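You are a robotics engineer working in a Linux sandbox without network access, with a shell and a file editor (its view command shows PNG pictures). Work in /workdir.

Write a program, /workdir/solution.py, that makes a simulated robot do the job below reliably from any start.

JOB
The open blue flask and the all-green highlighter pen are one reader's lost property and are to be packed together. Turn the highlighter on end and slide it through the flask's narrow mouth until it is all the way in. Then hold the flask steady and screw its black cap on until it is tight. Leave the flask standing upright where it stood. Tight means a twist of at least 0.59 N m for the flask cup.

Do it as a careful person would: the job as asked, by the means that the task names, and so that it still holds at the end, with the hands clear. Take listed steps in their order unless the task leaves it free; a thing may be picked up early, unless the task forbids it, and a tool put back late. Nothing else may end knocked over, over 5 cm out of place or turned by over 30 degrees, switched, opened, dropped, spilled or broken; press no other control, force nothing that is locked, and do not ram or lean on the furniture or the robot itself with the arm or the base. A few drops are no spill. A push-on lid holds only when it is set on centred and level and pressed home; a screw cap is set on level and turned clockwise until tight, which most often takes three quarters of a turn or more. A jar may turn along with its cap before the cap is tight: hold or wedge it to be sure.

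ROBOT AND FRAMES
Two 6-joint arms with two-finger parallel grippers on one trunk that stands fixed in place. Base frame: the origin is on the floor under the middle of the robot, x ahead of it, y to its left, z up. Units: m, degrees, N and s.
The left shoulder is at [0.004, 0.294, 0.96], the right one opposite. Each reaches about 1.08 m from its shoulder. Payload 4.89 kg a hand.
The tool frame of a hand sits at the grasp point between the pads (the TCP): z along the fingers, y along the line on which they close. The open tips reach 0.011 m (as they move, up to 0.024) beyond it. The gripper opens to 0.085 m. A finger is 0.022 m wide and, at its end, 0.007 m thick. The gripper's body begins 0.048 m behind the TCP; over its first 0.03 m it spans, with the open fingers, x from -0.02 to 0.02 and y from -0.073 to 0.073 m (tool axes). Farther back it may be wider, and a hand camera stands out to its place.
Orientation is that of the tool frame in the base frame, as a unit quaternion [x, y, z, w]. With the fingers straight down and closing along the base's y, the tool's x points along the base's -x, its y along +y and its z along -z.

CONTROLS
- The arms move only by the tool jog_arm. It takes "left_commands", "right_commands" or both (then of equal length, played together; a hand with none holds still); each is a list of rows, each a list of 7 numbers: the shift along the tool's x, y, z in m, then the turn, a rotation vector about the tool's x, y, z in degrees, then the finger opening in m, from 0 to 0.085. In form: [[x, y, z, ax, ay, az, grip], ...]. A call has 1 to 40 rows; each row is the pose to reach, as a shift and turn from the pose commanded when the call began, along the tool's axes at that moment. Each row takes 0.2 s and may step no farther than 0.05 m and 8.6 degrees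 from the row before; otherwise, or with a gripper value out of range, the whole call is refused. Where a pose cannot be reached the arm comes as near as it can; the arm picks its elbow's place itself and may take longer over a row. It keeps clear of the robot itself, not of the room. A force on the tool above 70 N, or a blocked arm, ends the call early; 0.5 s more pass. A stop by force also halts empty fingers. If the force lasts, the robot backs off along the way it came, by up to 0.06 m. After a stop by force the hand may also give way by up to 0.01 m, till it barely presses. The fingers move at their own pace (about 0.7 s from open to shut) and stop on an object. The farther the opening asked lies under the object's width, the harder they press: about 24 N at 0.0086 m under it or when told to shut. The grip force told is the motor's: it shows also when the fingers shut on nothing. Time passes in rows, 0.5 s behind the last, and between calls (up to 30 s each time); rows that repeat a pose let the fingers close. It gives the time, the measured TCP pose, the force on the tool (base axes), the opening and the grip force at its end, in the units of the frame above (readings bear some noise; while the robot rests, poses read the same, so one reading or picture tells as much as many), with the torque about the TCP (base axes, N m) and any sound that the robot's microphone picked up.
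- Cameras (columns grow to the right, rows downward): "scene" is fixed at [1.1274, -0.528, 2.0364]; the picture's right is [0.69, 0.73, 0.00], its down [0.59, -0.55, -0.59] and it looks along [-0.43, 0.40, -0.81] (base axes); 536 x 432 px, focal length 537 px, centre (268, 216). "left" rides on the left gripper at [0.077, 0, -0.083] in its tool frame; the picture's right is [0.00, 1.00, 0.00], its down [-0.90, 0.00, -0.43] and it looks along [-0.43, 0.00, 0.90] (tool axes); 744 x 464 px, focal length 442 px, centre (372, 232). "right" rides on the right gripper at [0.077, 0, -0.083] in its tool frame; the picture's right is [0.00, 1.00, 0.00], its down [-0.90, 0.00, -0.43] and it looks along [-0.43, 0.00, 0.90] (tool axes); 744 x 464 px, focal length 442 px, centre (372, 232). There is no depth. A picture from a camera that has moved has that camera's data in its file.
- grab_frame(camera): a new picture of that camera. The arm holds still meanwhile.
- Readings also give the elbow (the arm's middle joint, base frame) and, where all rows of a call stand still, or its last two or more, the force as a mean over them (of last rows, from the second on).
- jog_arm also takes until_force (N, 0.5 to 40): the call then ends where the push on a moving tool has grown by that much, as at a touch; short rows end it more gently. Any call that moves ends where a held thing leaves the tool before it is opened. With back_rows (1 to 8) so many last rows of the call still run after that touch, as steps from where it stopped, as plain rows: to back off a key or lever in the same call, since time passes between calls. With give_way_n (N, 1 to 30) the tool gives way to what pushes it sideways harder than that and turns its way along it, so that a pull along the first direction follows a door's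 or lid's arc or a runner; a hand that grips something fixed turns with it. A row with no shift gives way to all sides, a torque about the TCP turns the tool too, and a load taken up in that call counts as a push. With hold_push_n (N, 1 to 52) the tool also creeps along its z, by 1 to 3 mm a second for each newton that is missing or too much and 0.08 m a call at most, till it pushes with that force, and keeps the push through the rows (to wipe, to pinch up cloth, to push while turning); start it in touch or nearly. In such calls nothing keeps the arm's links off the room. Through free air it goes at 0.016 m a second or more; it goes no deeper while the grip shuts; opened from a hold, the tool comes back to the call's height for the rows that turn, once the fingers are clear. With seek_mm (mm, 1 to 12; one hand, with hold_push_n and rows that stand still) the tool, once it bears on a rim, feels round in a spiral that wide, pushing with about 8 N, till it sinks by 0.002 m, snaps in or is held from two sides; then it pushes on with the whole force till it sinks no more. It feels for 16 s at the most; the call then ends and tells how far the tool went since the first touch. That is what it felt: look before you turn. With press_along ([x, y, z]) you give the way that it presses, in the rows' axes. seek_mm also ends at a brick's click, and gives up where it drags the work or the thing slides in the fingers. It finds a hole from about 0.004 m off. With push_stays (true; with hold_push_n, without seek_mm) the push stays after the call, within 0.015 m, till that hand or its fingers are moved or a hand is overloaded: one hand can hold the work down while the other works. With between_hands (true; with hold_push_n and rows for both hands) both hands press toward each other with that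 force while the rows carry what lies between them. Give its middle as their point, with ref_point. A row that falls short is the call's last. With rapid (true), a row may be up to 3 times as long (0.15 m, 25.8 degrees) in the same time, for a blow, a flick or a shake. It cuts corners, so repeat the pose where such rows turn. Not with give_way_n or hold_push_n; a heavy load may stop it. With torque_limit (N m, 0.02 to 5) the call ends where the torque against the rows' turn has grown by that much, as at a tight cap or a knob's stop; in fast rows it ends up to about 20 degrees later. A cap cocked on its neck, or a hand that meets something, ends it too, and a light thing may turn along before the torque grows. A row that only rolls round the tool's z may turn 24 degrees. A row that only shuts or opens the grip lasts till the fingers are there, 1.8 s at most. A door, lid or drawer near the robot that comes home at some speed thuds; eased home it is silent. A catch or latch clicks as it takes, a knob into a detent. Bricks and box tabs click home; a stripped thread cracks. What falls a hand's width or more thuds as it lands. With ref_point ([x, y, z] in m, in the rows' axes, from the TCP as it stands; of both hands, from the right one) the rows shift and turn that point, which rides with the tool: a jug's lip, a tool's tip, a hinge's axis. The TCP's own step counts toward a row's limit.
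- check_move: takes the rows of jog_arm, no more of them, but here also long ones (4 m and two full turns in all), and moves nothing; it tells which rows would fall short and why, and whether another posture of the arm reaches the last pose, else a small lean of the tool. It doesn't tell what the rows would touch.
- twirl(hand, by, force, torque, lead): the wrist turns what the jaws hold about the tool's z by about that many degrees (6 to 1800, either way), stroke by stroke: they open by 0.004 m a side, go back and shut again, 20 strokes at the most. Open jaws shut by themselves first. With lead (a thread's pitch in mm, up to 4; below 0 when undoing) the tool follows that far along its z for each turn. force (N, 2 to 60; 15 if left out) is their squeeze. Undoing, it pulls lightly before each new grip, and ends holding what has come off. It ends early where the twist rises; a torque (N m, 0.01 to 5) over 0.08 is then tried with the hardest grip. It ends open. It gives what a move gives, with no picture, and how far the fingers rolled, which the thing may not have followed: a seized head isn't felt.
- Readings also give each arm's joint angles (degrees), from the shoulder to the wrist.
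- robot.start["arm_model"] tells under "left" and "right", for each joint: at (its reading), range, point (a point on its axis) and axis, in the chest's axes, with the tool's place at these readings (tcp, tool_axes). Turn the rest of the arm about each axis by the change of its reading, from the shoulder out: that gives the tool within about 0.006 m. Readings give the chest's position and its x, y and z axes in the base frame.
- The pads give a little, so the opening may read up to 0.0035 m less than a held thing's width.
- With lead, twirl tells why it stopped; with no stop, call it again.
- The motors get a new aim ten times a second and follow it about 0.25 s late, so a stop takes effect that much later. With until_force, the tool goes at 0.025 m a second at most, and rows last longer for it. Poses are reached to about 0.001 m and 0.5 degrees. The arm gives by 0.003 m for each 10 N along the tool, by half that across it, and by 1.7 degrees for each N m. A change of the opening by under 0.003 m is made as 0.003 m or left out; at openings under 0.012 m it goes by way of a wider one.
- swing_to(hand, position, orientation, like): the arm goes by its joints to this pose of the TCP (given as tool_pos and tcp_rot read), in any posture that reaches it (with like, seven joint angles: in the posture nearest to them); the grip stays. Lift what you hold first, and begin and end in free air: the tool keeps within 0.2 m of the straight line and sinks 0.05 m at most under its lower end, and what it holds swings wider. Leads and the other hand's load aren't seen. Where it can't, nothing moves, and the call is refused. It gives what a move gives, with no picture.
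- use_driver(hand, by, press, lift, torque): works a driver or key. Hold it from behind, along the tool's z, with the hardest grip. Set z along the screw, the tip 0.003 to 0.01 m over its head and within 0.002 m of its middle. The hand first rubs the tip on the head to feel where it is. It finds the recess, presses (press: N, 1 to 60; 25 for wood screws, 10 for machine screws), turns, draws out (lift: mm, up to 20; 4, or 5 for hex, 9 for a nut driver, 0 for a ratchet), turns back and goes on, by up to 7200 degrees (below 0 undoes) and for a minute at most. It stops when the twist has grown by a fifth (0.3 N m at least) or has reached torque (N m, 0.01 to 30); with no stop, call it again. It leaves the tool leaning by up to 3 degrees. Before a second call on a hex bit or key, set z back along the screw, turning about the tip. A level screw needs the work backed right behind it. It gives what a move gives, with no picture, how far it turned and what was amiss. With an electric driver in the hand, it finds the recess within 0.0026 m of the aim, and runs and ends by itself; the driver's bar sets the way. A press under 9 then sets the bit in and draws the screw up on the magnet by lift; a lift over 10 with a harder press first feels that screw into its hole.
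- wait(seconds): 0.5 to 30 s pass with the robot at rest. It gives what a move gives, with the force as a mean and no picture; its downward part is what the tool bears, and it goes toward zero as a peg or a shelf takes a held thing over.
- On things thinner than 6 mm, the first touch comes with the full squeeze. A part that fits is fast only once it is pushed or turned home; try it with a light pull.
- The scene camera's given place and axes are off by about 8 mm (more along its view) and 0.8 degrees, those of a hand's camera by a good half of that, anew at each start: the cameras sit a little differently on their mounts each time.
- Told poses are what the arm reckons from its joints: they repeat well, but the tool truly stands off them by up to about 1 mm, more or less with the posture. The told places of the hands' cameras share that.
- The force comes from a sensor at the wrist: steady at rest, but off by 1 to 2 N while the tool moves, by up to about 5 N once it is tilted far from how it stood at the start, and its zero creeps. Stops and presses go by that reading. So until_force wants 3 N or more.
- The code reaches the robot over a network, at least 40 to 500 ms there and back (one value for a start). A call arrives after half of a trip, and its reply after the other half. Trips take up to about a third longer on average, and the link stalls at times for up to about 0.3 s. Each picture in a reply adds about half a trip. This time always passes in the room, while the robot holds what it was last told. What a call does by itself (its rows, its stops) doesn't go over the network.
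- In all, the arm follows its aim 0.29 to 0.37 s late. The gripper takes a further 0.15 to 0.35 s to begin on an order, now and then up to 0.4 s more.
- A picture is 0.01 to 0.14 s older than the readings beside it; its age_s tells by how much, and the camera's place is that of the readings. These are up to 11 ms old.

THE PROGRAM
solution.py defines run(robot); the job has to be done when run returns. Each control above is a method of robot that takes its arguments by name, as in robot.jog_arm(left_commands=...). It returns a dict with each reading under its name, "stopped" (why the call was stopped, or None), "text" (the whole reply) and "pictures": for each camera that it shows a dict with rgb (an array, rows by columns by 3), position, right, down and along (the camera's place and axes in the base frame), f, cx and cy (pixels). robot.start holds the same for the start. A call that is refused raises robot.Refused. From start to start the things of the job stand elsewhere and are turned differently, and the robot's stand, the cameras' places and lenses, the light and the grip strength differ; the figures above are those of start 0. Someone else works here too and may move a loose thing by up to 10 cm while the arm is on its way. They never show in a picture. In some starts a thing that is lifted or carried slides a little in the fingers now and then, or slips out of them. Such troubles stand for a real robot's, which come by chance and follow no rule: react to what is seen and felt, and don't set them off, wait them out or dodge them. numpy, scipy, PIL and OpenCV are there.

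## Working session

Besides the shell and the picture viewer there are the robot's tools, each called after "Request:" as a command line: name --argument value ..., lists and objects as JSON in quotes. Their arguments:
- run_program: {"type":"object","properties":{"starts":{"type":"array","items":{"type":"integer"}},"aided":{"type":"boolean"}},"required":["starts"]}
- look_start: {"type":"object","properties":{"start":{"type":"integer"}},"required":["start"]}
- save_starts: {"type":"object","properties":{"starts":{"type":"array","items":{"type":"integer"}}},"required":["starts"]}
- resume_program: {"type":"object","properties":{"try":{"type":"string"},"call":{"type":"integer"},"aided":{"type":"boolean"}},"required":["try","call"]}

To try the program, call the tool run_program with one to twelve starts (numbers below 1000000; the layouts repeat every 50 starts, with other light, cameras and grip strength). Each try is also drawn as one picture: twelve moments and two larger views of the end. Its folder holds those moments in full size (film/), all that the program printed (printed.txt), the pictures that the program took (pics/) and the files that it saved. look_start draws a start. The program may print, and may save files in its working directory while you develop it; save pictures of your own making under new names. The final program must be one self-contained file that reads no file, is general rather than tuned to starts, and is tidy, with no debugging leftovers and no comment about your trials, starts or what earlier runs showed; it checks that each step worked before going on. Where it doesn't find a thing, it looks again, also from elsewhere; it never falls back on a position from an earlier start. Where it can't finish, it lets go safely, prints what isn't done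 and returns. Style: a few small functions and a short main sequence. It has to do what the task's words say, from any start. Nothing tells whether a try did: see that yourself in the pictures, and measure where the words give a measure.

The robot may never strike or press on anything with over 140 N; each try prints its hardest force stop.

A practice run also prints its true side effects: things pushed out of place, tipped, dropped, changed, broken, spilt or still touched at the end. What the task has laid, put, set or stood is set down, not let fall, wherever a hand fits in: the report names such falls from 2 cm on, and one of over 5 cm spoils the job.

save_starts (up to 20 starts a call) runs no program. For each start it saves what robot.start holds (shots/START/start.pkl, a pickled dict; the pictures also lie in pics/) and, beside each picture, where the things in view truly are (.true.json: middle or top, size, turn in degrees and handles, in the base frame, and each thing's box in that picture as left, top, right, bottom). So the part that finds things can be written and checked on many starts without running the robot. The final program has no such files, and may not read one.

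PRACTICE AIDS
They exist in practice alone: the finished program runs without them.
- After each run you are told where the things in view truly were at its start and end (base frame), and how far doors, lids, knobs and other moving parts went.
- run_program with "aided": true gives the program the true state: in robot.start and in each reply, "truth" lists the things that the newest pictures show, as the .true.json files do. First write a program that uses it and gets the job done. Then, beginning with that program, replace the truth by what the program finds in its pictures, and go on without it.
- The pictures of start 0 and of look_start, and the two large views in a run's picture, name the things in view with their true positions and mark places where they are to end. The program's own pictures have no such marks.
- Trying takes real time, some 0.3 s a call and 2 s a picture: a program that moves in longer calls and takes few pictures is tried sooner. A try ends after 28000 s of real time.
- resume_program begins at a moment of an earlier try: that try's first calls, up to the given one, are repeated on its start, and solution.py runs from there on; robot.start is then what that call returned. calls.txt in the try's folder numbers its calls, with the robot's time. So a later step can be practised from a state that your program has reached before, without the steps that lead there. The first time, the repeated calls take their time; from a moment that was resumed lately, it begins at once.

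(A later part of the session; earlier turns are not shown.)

View /workdir/runs/046_start704/film.png

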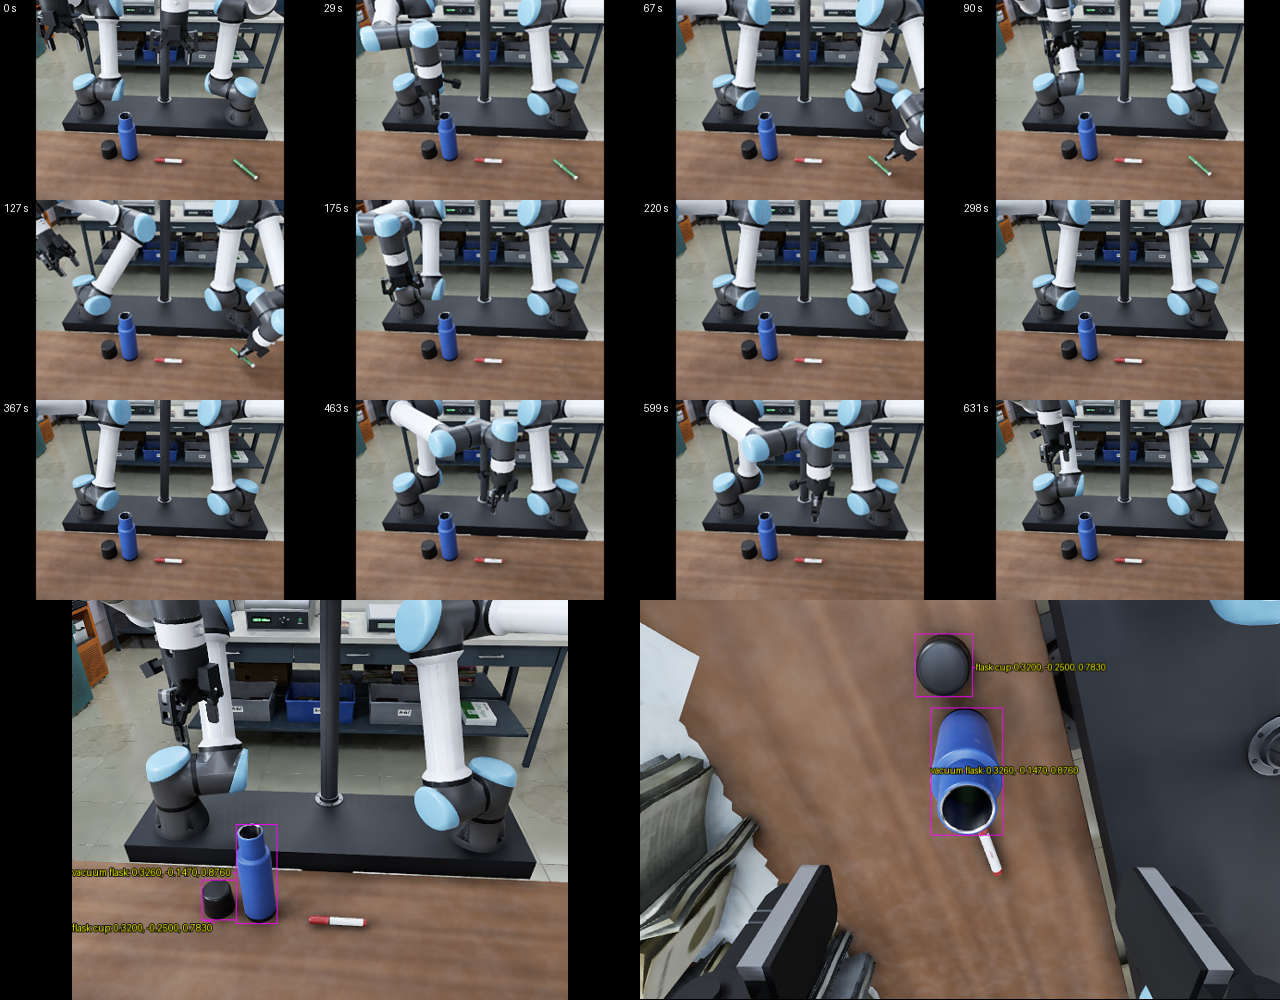

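View /workdir/runs/046_start708/film.png

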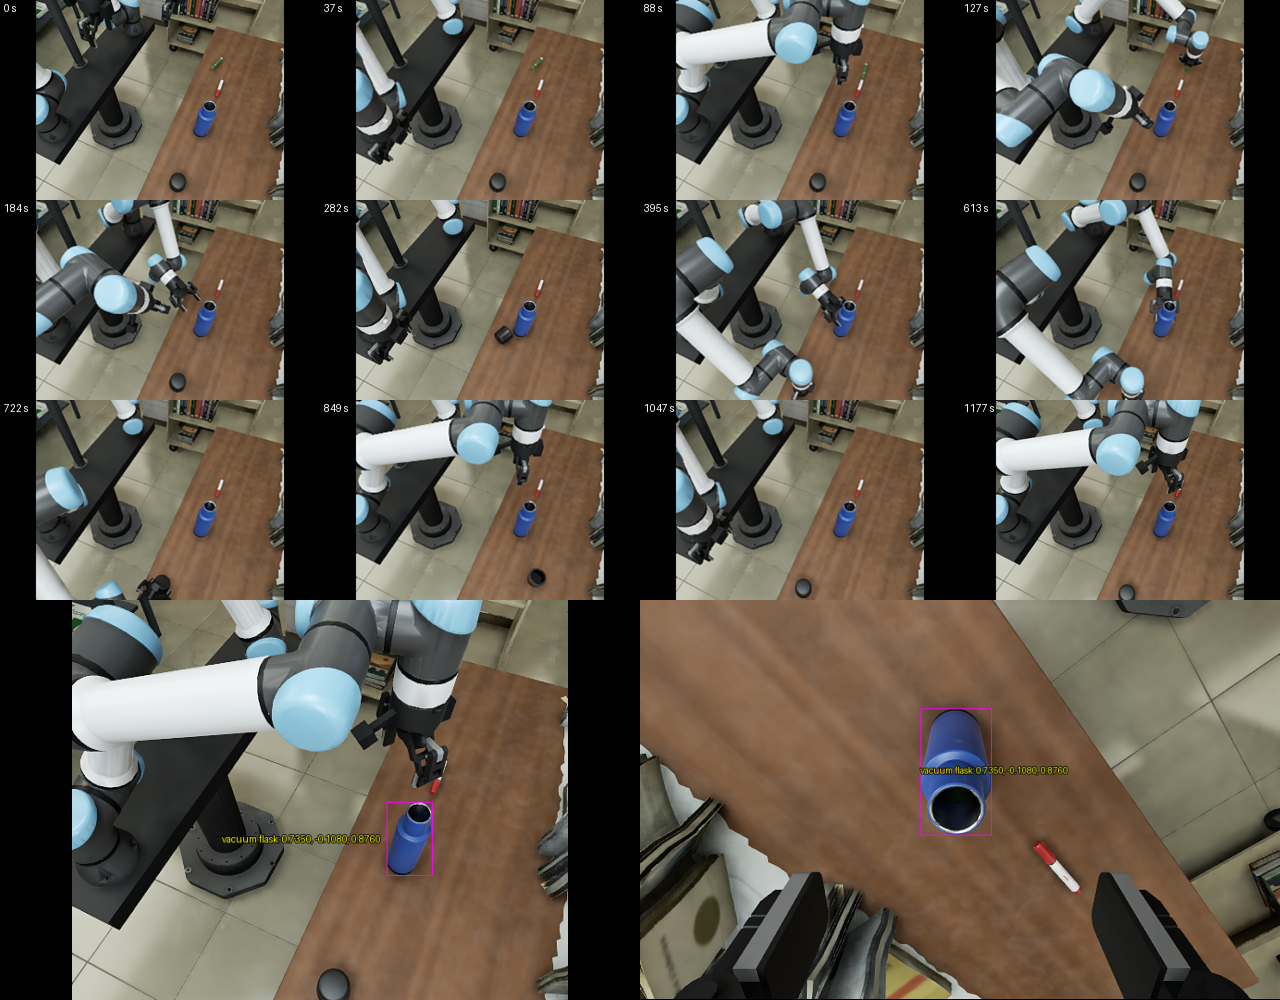

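```bash
cd /workdir && cat parts/a_sight.py
```

```text
"""Slide the green highlighter into the blue flask, then screw the flask's black cap on tight.

The left hand carries the highlighter and steadies the flask. The right hand watches the flask and handles the cap.
A hand's pose is (x, y, z, yaw, pitch): pitch 0 points the fingers down, pitch 90 points them level along the yaw.
A thing's place is (x, y, z, yaw, tip): the point under its middle, and how far its top is tipped toward the yaw.
"""
import copy
from collections import namedtuple

import cv2
import numpy as np
from scipy.linalg import block_diag
from scipy.spatial.transform import Rotation

TABLE = 0.75
FLASK_HEIGHT = 0.253
CAP_SLID_ON, CAP_SCREWED_ON = 0.204, 0.199
PEN_RADIUS, PEN_GREEN_LENGTH = 0.0085, 0.111
UP, LEVEL = np.eye(3)[2], np.eye(3)[:2]


class Trouble(Exception):
    """A step did not go as it should."""


def require(condition, complaint):
    if not condition:
        raise Trouble(complaint)


def heading(yaw):
    return np.array([np.cos(np.radians(yaw)), np.sin(np.radians(yaw)), 0.0])


def bearing(vector):
    return np.degrees(np.arctan2(vector[1], vector[0]))


def apart(one, other):
    return np.linalg.norm(one[:2] - other[:2])


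def at_height(place, height):
    return np.r_[place[:2], TABLE + height]


def tool_axes(yaw, pitch):
    return Rotation.from_euler("ZY", np.stack([yaw, -pitch], -1), degrees=True).as_matrix() * [-1, 1, -1]


# ---------------------------------------------------------------- seeing

def rings(*profile):
    """Points on a turned solid, given as (radius, height) pairs."""
    return np.array([radius * heading(yaw) + height * UP for radius, height in profile for yaw in range(0, 360, 4)])


def stack(radius, heights):
    """Balls (x, y, z, radius) on an upright line."""
    return np.array([(0, 0, height, radius) for height in heights])


# A shape has the widths at which the fingers hold it, balls that cover it, and contours. Each contour is a convex
# solid with the mix of red, green and blue that rises on crossing its outline outwards.
Shape = namedtuple("Shape", "name colour widths balls contours")
FLASK = Shape("flask", "blue", (0.068, 0.08),
              np.vstack([stack(0.04, np.arange(0.03, 0.19, 0.03)), stack(0.032, [0.232])]),
              [(rings((0.038, 0.013), (0.038, 0.190), (0.0355, 0.194)), (1, 0, -1)),
               (rings((0.0273, 0.21), (0.0273, 0.2523), (0.0263, 0.2533)), (1, 0, -1)),
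               (rings((0.0248, 0.2532)), (-1, 0, 1)),
               (rings((0.0226, 0.2522)), (1, 0, 0))])
CAP = Shape("cap", "black", (0.064, 0.08), stack(0.043, [0.03]),
            [(rings((0.0375, 0.001), (0.0375, 0.011), (0.0342, 0.0583), (0.0327, 0.0618), (0.0292, 0.0636),
                    (0.015, 0.0655)), (1, 0, -0.5))])
PEN = Shape("highlighter", "green", (0.012, 0.022), stack(0.012, np.linspace(-0.055, 0.055, 5)),
            [(rings((0.0075, -0.0555), (0.0084, -0.053), (0.0084, 0.053), (0.0075, 0.0555)), (1, -2, 1))])
CAPPED_FLASK = FLASK._replace(contours=[FLASK.contours[0], (CAP.contours[0][0] + CAP_SCREWED_ON * UP, (1, 0, -0.5))])
UPTURNED_CAP = CAP._replace(contours=[(CAP.contours[0][0] * [1, 1, -1] + 0.066 * UP, (1, 0, -0.5)),
                                      (rings((0.03, 0.066)), (-0.4, 0, 1))])


def laid(shape, place):
    """The shape tipped over as at a place."""
    if place[4] in (0, 180):
        return UPTURNED_CAP if place[4] else shape
    turn, (points, mix) = Rotation.from_euler("ZY", place[3:], degrees=True), shape.contours[0]
    middle, lift = (points.min(0) + points.max(0)) / 2, points[:, 0].max() * UP
    return shape._replace(balls=np.c_[turn.apply(shape.balls[:, :3] - middle) + lift, shape.balls[:, 3]],
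                          contours=[(turn.apply(points - middle) + lift, mix)])


def balls_over(shape, place):
    return laid(shape, place).balls + np.r_[place[:3], 0]


class View:
    """A picture with its camera."""

    def __init__(self, picture, calibrated=False):
        self.calibrated = calibrated
        self.rgb = cv2.GaussianBlur(picture["rgb"].astype(np.float32), (0, 0), 1.0)
        self.origin = np.array(picture["position"])
        self.axes = np.array([picture["right"], picture["down"], picture["along"]]).T
        self.focal, self.centre = picture["f"], np.array([picture["cx"], picture["cy"]]) - 0.5

    def remounted(self, change):
        view = copy.copy(self)
        view.origin = self.origin + self.axes @ change[:3]
        view.axes = self.axes @ Rotation.from_rotvec(change[3:]).as_matrix()
        return view

    def project(self, points):
        local = (points - self.origin) @ self.axes
        return self.centre + self.focal * local[:, :2] / np.maximum(local[:, 2:], 0.01)

    def cast(self, pixels, height):
        """Where the rays of these pixels meet a level plane."""
        rays = np.c_[(pixels - self.centre) / self.focal, np.ones(len(pixels))] @ self.axes.T
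        return self.origin + rays * (height - self.origin[2]) / np.minimum(rays[:, 2:], -1e-3)

    def mask(self, colour):
        red, green, blue = self.rgb.transpose(2, 0, 1) + 4
        wood = (red > 1.12 * green) & (red > 1.3 * blue) & (green > 0.9 * blue)
        level = np.median(red[wood]) if wood.any() else 100
        masks = {"wood": wood,
                 "blue": (blue > 1.4 * red) & (blue > 1.25 * green),
                 "green": (green > 1.15 * red) & (green > 1.2 * blue),
                 "black": (red - blue < 0.2 * level) & (np.maximum(red, blue) < 0.8 * level) & (blue < 1.4 * red)}
        return masks[colour].astype(np.uint8)

    def fill(self, pixels):
        hull = cv2.convexHull(np.rint(pixels).astype(np.int32))
        return cv2.fillConvexPoly(np.zeros(self.rgb.shape[:2], np.uint8), hull, 1)

    def wood_round(self, region):
        """The share of table top in a band round a region."""
        band = cv2.dilate(region, np.ones((13, 13))) > cv2.dilate(region, np.ones((5, 5)))
        return self.mask("wood")[band].mean() if band.any() else 0.0


def blobs(mask, least):
    count, labels, stats, _ = cv2.connectedComponentsWithStats(mask)
    return [np.argwhere(labels == k)[:, ::-1] for k in range(1, count) if stats[k, cv2.CC_STAT_AREA] >= least]


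def in_workspace(place):
    return 0.12 < place[0] < 1.05 and abs(place[1]) < 0.9


def match_silhouette(view, solid, region, place):
    """Slides a solid over the table till it covers a region best; gives the overlap and the place."""
    def overlap(at):
        pixels = view.project(solid + at)
        shown = view.fill(pixels)
        cut_off = max(0, cv2.contourArea(cv2.convexHull(pixels.astype(np.float32))) - np.count_nonzero(shown))
        return np.count_nonzero(shown & region) / (np.count_nonzero(shown | region) + 0.3 * cut_off)

    for step in (0.04, 0.02, 0.01, 0.005, 0.002):
        place = max((place + step * np.array([i, j, 0]) for i in (0, -1, 1) for j in (0, -1, 1)), key=overlap)
    return overlap(place), place


def spot_upright(view, shape):
    """Yields (score, place) for each blob that could be the shape standing on the table."""
    solid = np.vstack([points[::3] for points, _ in shape.contours])
    middle = solid[:, 2].max() / 2
    for pixels in blobs(cv2.morphologyEx(view.mask(shape.colour), cv2.MORPH_OPEN, np.ones((3, 3))), 100):
        place = view.cast(pixels.mean(0)[None], TABLE + middle)[0] - middle * UP
        if in_workspace(place):
            overlap, place = match_silhouette(view, solid, view.fill(pixels), place)
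            wood = view.wood_round(view.fill(view.project(solid + place)))
            yield overlap * (wood if shape is CAP else 0.7 + 0.3 * wood), np.r_[place, 0, 0]


def spot_pen(view):
    """Yields (score, place) for each green blob that could be the highlighter lying on the table."""
    gap = int(0.008 * view.focal / (view.origin[2] - TABLE)) // 2 * 2 + 3
    for pixels in blobs(cv2.morphologyEx(view.mask("green"), cv2.MORPH_CLOSE, np.ones((gap, gap))), 25):
        points = view.cast(pixels, TABLE + PEN_RADIUS)
        middle = points.mean(0)
        if in_workspace(middle):
            _, spread, axes = np.linalg.svd(points - middle, full_matrices=False)
            length, width = spread[:2] * np.sqrt(12 / len(points))
            likeness = 1 - 8 * abs(length - PEN_GREEN_LENGTH) - 20 * abs(width - 2 * PEN_RADIUS)
            wood = view.wood_round(view.fill(pixels))
            yield likeness * (0.45 + 0.55 * wood), np.r_[middle[:2], TABLE, bearing(axes[0]), 90]


def spot(views, shape):
    """The rough places of a thing in these views, the likeliest first."""
    found = [hit for view in views for hit in (spot_pen(view) if shape is PEN else spot_upright(view, shape))]
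    return [place for score, place in sorted(found, key=lambda hit: -hit[0]) if score > 0.45]


def placed(points, pose):
    return Rotation.from_rotvec(pose[3:6]).apply(points) + pose[:3]


def outline(view, points, pose):
    """Evenly spread points of a solid that lie on its outline in a view."""
    pixels = view.project(placed(points, pose))
    hull = cv2.convexHull(pixels.astype(np.float32), returnPoints=False)[:, 0]
    hull = np.r_[hull, hull[0]]
    way = np.r_[0, np.cumsum(np.linalg.norm(np.diff(pixels[hull], axis=0), axis=1))]
    stations = np.linspace(0, way[-1], 120, endpoint=False)
    return np.stack([np.interp(stations, way, values) for values in points[hull].T], 1)


def edges(view, contour, pose, span):
    """Looks across a contour's outline for edges; gives the solid's points, their edge pixels and the normals."""
    points = outline(view, contour[0], pose)
    pixels = view.project(placed(points, pose))
    tangents = np.roll(pixels, -1, 0) - np.roll(pixels, 1, 0)
    normals = tangents[:, ::-1] * [1, -1] / (np.linalg.norm(tangents, axis=1, keepdims=True) + 1e-9)
    offsets = np.arange(-span - 1, span + 1.1, 0.25)
    grid = (pixels[:, None] + offsets[:, None] * normals[:, None]).astype(np.float32)
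    profiles = cv2.remap(view.rgb @ np.float32(contour[1]), grid, None, cv2.INTER_LINEAR, borderValue=np.nan)
    slopes = np.nan_to_num(profiles[:, 8:] - profiles[:, :-8])
    peaks = slopes.max(1)
    weights = np.maximum(slopes - 0.8 * peaks[:, None], 1e-9)
    shifts = weights @ offsets[4:-4] / weights.sum(1)
    clear = (peaks > max(4, 0.35 * np.percentile(peaks, 80))) & (np.abs(shifts) < span - 0.5)
    return points[clear], (pixels + shifts[:, None] * normals)[clear], normals[clear]


def misses(views, marks, state):
    """By how many pixels a shape misses the edges that were found, view by view."""
    return [np.concatenate([np.sum((view.remounted(state[6:]).project(placed(points, state)) - pixels) * normals, 1)
                            for points, pixels, normals in found]) for view, found in zip(views, marks)]


def leeway(shifts, turns=(), mount=()):
    """The ways in which a fit may stray: the thing's shifts and turns, and changes of the camera on its mount."""
    return block_diag(np.reshape(shifts, (-1, 3)), np.reshape(turns, (-1, 3)), np.reshape(mount, (-1, 6)))


def fit(views, shape, position, ways, spans=(20, 10, 5, 3)):
    """Fits a shape to its edges; gives its pose, the camera's change and the share of edges met in the worst view."""
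    guess = np.r_[position[:3], np.zeros(9)]
    state, strays = guess, np.zeros(len(ways))
    for span in spans:
        marks = [[edges(view.remounted(state[6:]), contour, state, span) for contour in shape.contours]
                 for view in views]
        for _ in range(4):
            miss, *nudged = (np.concatenate(misses(views, marks, state + 1e-3 * way)) for way in (0, *ways))
            slopes = (np.array(nudged) - miss) / 1e-3
            weighted = slopes / (span ** 2 / 2 + 18 * miss ** 2)
            strays -= np.linalg.solve(weighted @ slopes.T + np.eye(len(ways)), weighted @ miss + strays)
            state = guess + strays @ ways
    met = min(np.sum(np.abs(miss) < 1.2) for miss in misses(views, marks, state))
    return state[:6], state[6:], met / (120 * len(shape.contours))


def refine(view, shape, place):
    """Fits a thing on the table from a rough place; gives the share of edges met and the exact place."""
    height_doubt = 0 if view.calibrated and place[4] == 0 else 0.005
    ways = leeway(np.diag([0.1, 0.1, height_doubt]), 0.3 * UP * (place[4] == 90))
    pose, _, share = fit([view], laid(shape, place), place, ways)
    return share, np.r_[pose[:2], TABLE, place[3] + np.degrees(pose[5]), place[4]]


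def measure(view, shape, *hints):
    """The exact place of a thing in a near view, or None. The cap may lie any way up."""
    for rough in (*spot([view], shape)[:2], *hints):
        lies = [(0, 0), (0, 180), *((yaw, 90) for yaw in range(0, 360, 30))] if shape is CAP else [rough[3:]]
        share, place = max((refine(view, shape, np.r_[rough[:3], lie]) for lie in lies), key=lambda hit: hit[0])
        note("measure", shape.name, place, share)
        if share > 0.35:
            return place
    return None


def lining_tint(view, flask):
    """How green the flask's steel lining looks through the mouth. It mirrors a highlighter that is inside."""
    inside = view.fill(view.project(rings((0.02, FLASK_HEIGHT)) + flask[:3])) > 0
    red, green, blue = cv2.GaussianBlur(view.rgb, (0, 0), 4)[inside].T + 3
    return np.percentile((2 * green - red - blue) / (red + green + blue), 85) if inside.any() else -np.inf


def clutter_round(view, shape, place):
    """Balls over whatever hides the table near a thing: low ones for all, columns for what is bulky and behind it."""
    thing = view.fill(view.project(laid(shape, place).contours[0][0] + place[:3]))
    hidden = ((view.mask("wood") | view.mask("blue") | cv2.dilate(thing, np.ones((15, 15)))) == 0).astype(np.uint8)
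    balls = []
    for pixels in blobs(cv2.erode(hidden, np.ones((5, 5))), 1):
        low, tall = (view.cast(pixels[(pixels % step == 0).all(1)], TABLE) for step in (6, 16))
        balls += [(*foot[:2], TABLE + 0.01, 0.002) for foot in low if apart(foot, place) < 0.08]
        balls += [(*foot[:2], TABLE + height, 0.03) for foot in tall for height in np.arange(0.03, 0.24, 0.045)
                  if len(pixels) > 9000 and apart(foot, place) < 0.25 and foot[0] > place[0] - 0.03]
    return np.reshape(balls, (-1, 4))


def bare_sites(view, centre, cap):
    """Places round a centre where, but for the cap, the table is bare for a hand's width round."""
    bare = view.mask("wood") | view.fill(view.project(rings((0.052, 0), (0.052, 0.075)) + cap[:3]))
    bare[[0, -1]], bare[:, [0, -1]] = 0, 0
    sites = centre[:3] + np.vstack([np.zeros(3), rings((0.08, 0), (0.16, 0), (0.24, 0))[::5]])
    shares = [bare[view.fill(view.project(rings((0.07, 0)) + site)) > 0] for site in sites]
    return [site for site, share in zip(sites, shares) if share.size and share.mean() > 0.99] or [cap[:3].copy()]
```

```bash
cd /workdir && cat parts/b_arm.py
```

```text
# ---------------------------------------------------------------- moving

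OPEN = 0.085
TRAVEL = 1.10
UPPER_ARM, FOREARM, SIDE_STEP, WRIST, HAND = 0.425, 0.392, 0.1333, 0.0997, 0.242
JOINT_RANGE = np.array([[-170, -95, 2, -66, 5, -175], [170, 112, 164, 273, 170, 175]])
CAMERA = np.array([0.077, 0.0, -0.083])

# Bodies are covered with balls (x, y, z, radius); those of the hand are given in the tool's axes.
HAND_BALLS = np.array([(0, 0, -0.085, 0.04), (0, 0, -0.13, 0.04), (0, 0, -0.18, 0.042), (0, 0, -HAND, 0.058),
                       (*CAMERA, 0.032), (-0.04, 0, -0.09, 0.022)])
TRUNK_BALLS = np.array([(-0.13, 0, z, 0.07) for z in np.arange(0.85, 1.7, 0.05)]
                       + [(0.06, y, z, 0.08) for y in (-0.42, 0.42) for z in (0.86, 0.96)])
NO_BALLS = np.zeros((0, 4))


def finger_balls(opening):
    tip = (0, opening / 2 + 0.0045, 0.012 - 0.14 * opening, 0.013)
    knuckle = (0, 0.03 + 0.235 * opening, -0.05, 0.026)
    return np.array([tip, knuckle, tip, knuckle]) * [[1, side, 1, 1] for side in (1, 1, -1, -1)]


def finger_drop(pitch):
    """How far the lowest corner of the shut fingers lies below the grasp point."""
    return 0.024 * np.cos(np.radians(pitch)) + 0.011 * abs(np.sin(np.radians(pitch)))


def path_through(poses, step=0.03, turn=7.0):
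    """Short steps along straight lines through these poses, with a halt at each."""
    path = []
    for start, goal in zip(poses, poses[1:]):
        change = goal - start
        count = int(max(np.linalg.norm(change[:3]) / step, np.linalg.norm(change[3:]) / turn)) + 1
        path += [*np.linspace(start, goal, count + 1)[1:], goal]


def viewpoint(target, yaw, pitch, distance, slant, aside=0):
    """The pose from which the hand's camera sees a target: so far away, so many degrees down and right of its axis."""
    sight = Rotation.from_euler("YX", [-slant, -aside], degrees=True).apply(UP)
    return np.r_[target[:3] - tool_axes(yaw, pitch) @ (CAMERA + distance * sight), yaw, pitch]


def fan(yaw, step, limit=180):
    """Yaws to both sides of one, the nearest first."""
    return [yaw + turn for turn in sorted(range(-(limit // step) * step, limit + 1, step), key=abs)]


def shifted(pose, shift):
    return np.r_[pose[:3] + shift, pose[3:]]


def drawn_back(pose, distance):
    return shifted(pose, -distance * tool_axes(*pose[3:])[:, 2])


def raised(pose, height):
    return np.r_[pose[:2], max(pose[2], height), pose[3:]]


def gap_between(balls, others):
    between = np.linalg.norm(balls[..., None, :3] - others[..., :3], axis=-1)
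    return np.min(between - balls[..., None, 3] - others[..., 3], initial=1.0)


class Arm:
    """One arm with its gripper and its camera."""

    def __init__(self, robot, side):
        self.robot, self.side = robot, side
        self.mirror = 1 if side == "right" else -1
        self.base = np.array([0.06, -0.42 * self.mirror, 0.96])
        self.hub = np.r_[0.48, -0.3 * self.mirror, 1.2, 15 * self.mirror, 0]
        self.grip, self.mount = OPEN, np.zeros(6)
        self.load, self.taken_at = NO_BALLS, None
        self.take(robot.start)

    def take(self, reply):
        self.reply = reply
        self.axes = Rotation.from_quat(self.read("tcp_rot")).as_matrix()
        joints = self.read("joint angles")
        rough_yaw = self.mirror * (joints[0] - joints[6])
        yaw = rough_yaw + (bearing(self.axes[:, 1]) - 90 - rough_yaw + 180) % 360 - 180
        self.pose = np.r_[self.read("tool_pos"), yaw, np.degrees(np.arctan2(-self.axes[2, 0], -self.axes[2, 2]))]

    def read(self, name):
        return np.array(self.reply[f"{self.side}_{name}"])

    def look(self):
        picture = self.robot.grab_frame(camera=self.side)["pictures"][self.side]
        return View(picture, calibrated=self.mount.any()).remounted(self.mount)

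    def outward(self, place):
        """The yaw that points from the arm's base to a place."""
        return bearing(place[:3] - self.base)

    def load_centre(self, pose):
        """Where the middle of what the hand carries is when the hand has this pose."""
        return pose[:3] + tool_axes(*pose[3:]) @ self.load[:, :3].mean(0)

    def commands(self, path):
        turns = Rotation.from_matrix(self.axes.T @ tool_axes(path[:, 3], path[:, 4])).as_rotvec(degrees=True)
        for before, turn in zip(turns, turns[1:]):
            if np.linalg.norm(turn - before) > 180:
                turn *= 1 - 360 / np.linalg.norm(turn)
        rows = np.c_[(path[:, :3] - self.pose[:3]) @ self.axes, turns, np.full(len(path), self.grip)]
        return {f"{self.side}_commands": rows.tolist()}

    def move(self, *goals, step=0.03, **options):
        """Moves through the goals; tells whether the last was reached with no stop."""
        path = np.vstack([path_through([self.pose, *goals], step), goals[-1]])
        for part in np.array_split(path, len(path) // 25 + 1):
            self.take(self.robot.jog_arm(**self.commands(part), **options))
            if self.reply["stopped"]:
                return False
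        return bool(np.all(np.abs(self.pose - goals[-1]) < [0.004, 0.004, 0.004, 2, 2]))

    def reach(self, *goals, **options):
        arrived = self.move(*goals, **options)
        require(arrived, (self.reply["stopped"] or f"the {self.side} hand fell short of its goal").split(";")[0])

    def roll(self, angle, rows=3, **options):
        """Turns the hand about its fingers' line, clockwise as seen from the wrist."""
        command = [[0, 0, 0, 0, 0, angle * min(1, row / 2), self.grip] for row in range(1, rows + 1)]
        self.take(self.robot.jog_arm(**{f"{self.side}_commands": command}, **options))

        """Drives the fingers; gives the opening at which they come to rest."""
        self.grip = opening
        self.roll(0, rows=6)
        return self.read("width")

    def check_holds(self, shape):
        require(shape.widths[0] < self.read("width") < shape.widths[1], f"the {shape.name} is not in the fingers")

    def ease_off(self):
        """Takes the downward push off what the hand holds, then opens the fingers."""
        self.move(shifted(self.pose, 0.0003 * max(self.read("wrist_force")[2], 0) * UP))
        self.set_grip(OPEN)

    def posture(self, path):
        """The joint angles at each pose of a path and the balls that cover the arm there."""
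        axes = tool_axes(path[:, 3], path[:, 4])
        x, y, z = axes.transpose(2, 0, 1)
        wrist = path[:, :3] - HAND * z - self.base
        with np.errstate(invalid="ignore"):
            pan = np.arctan2(wrist[:, 1], wrist[:, 0]) - self.mirror * np.arcsin(SIDE_STEP / np.hypot(*wrist.T[:2]))
            out = np.stack([np.cos(pan), np.sin(pan), 0 * pan], 1)
            side = np.cross(UP, out)
            link = np.cross(z, side) / np.linalg.norm(np.cross(z, side), axis=1, keepdims=True)
            knuckle = wrist - WRIST * link
            far, high = np.sum(knuckle * out, 1), knuckle[:, 2]
            bend = np.arccos((far ** 2 + high ** 2 - UPPER_ARM ** 2 - FOREARM ** 2) / (2 * UPPER_ARM * FOREARM))
        lean = np.arctan2(far, high) - np.arctan2(FOREARM * np.sin(bend), UPPER_ARM + FOREARM * np.cos(bend))
        joints = [self.mirror * pan, lean, bend, lean + bend + np.arctan2(link[:, 2], np.sum(link * out, 1)),
                  np.arccos(self.mirror * np.sum(z * side, 1)),
                  self.mirror * np.arctan2(np.sum(y * link, 1), -np.sum(x * link, 1))]
        elbow = UPPER_ARM * (np.sin(lean)[:, None] * out + np.cos(lean)[:, None] * UP)
        aside = self.mirror * SIDE_STEP * side
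        links = np.vstack([np.linspace(aside, elbow + aside, 6), np.linspace(elbow, knuckle - aside, 6), [knuckle]])
        hand = np.vstack([HAND_BALLS, finger_balls(max(self.grip, self.read("width"))), self.load])
        centres = np.vstack([links + self.base, path[:, :3] + np.einsum("nij,kj->kni", axes, hand[:, :3])])
        radii = np.r_[np.full(len(links), 0.06), hand[:, 3]]
        return np.degrees(joints).T, np.dstack([centres, np.outer(radii, np.ones(len(path)))])

    def balls(self, *poses):
        return self.posture(np.array(poses or [self.pose]))[1].reshape(-1, 4)

    def clearance(self, path, obstacles):
        """The least gap along a path; a degree left at a joint counts as 2 mm."""
        joints, balls = self.posture(path)
        if np.isnan(joints).any() or np.abs(np.diff(joints, axis=0)).max(initial=0) > 40:
            return -1.0
        slack = 0.002 * min((joints - JOINT_RANGE[0]).min(), (JOINT_RANGE[1] - joints).min())
        table = np.min((balls[..., 2] - balls[..., 3])[:len(balls) - len(self.load)]) - TABLE + 0.02
        own_arm = gap_between(balls[13:], balls[:6].swapaxes(0, 1)) - 0.025
        return min(slack, table, own_arm, gap_between(balls[4:], TRUNK_BALLS), gap_between(balls, obstacles))

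    def has_way_out(self, pose):
        return self.clearance(path_through([pose, self.hub]), NO_BALLS) > 0

    def routes(self, goal):
        """Ways to a pose: direct (over the top of everything unless it is near), or by way of the arm's hub."""
        height = 0 if apart(self.pose, goal) < 0.03 else max(TRAVEL, min(self.pose[2], goal[2]))
        return [[raised(self.pose, height), raised(goal, height), goal],
                [raised(self.pose, TRAVEL), self.hub, raised(goal, TRAVEL), goal],
                [raised(self.pose, 0.87), self.hub, raised(goal, 0.87), goal]]

    def follow(self, route, shun):
        """Goes along a route; where it ends among balls to shun, its last leg stops at a touch."""
        if gap_between(self.balls(route[-1]), shun) > 0:
            self.reach(*route)
        else:
            self.reach(*route[:-1])
            self.reach(route[-1], until_force=6)

    def allowed(self, path):
        rows = path[np.linspace(0, len(path) - 1, min(len(path), 40)).astype(int)]
        return f"{self.side} hand would fall short" not in self.robot.check_move(**self.commands(rows))

    def go(self, options, obstacles, work_obstacles, shun):
        """Picks the first roomy one of several moves, each a list of poses, goes to its beginning and returns it.

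        Obstacles rule a move out; balls to shun only count against it.
        """
        plans = []
        for order, poses in enumerate(options):
            work = path_through([poses[0], *poses])
            room = min(0.03, self.clearance(work, work_obstacles))
            if room <= 0:
                continue
            cost = 0.012 * order / len(options) - 2 * min(0, gap_between(self.balls(*poses), shun))
            for rank, route in enumerate(self.routes(poses[0])):
                way = path_through([self.pose, *route])
                gap = min(room, self.clearance(way[2:], obstacles) + 0.01)
                if gap > 0:
                    plans.append((cost + 0.012 * rank - gap, route, poses, np.vstack([way, work])))
        for _, route, poses, path in sorted(plans, key=lambda plan: plan[0])[:25]:
            if self.allowed(path):
                self.follow(route, shun)
                return poses
        raise Trouble(f"the {self.side} hand finds no clear way")
```

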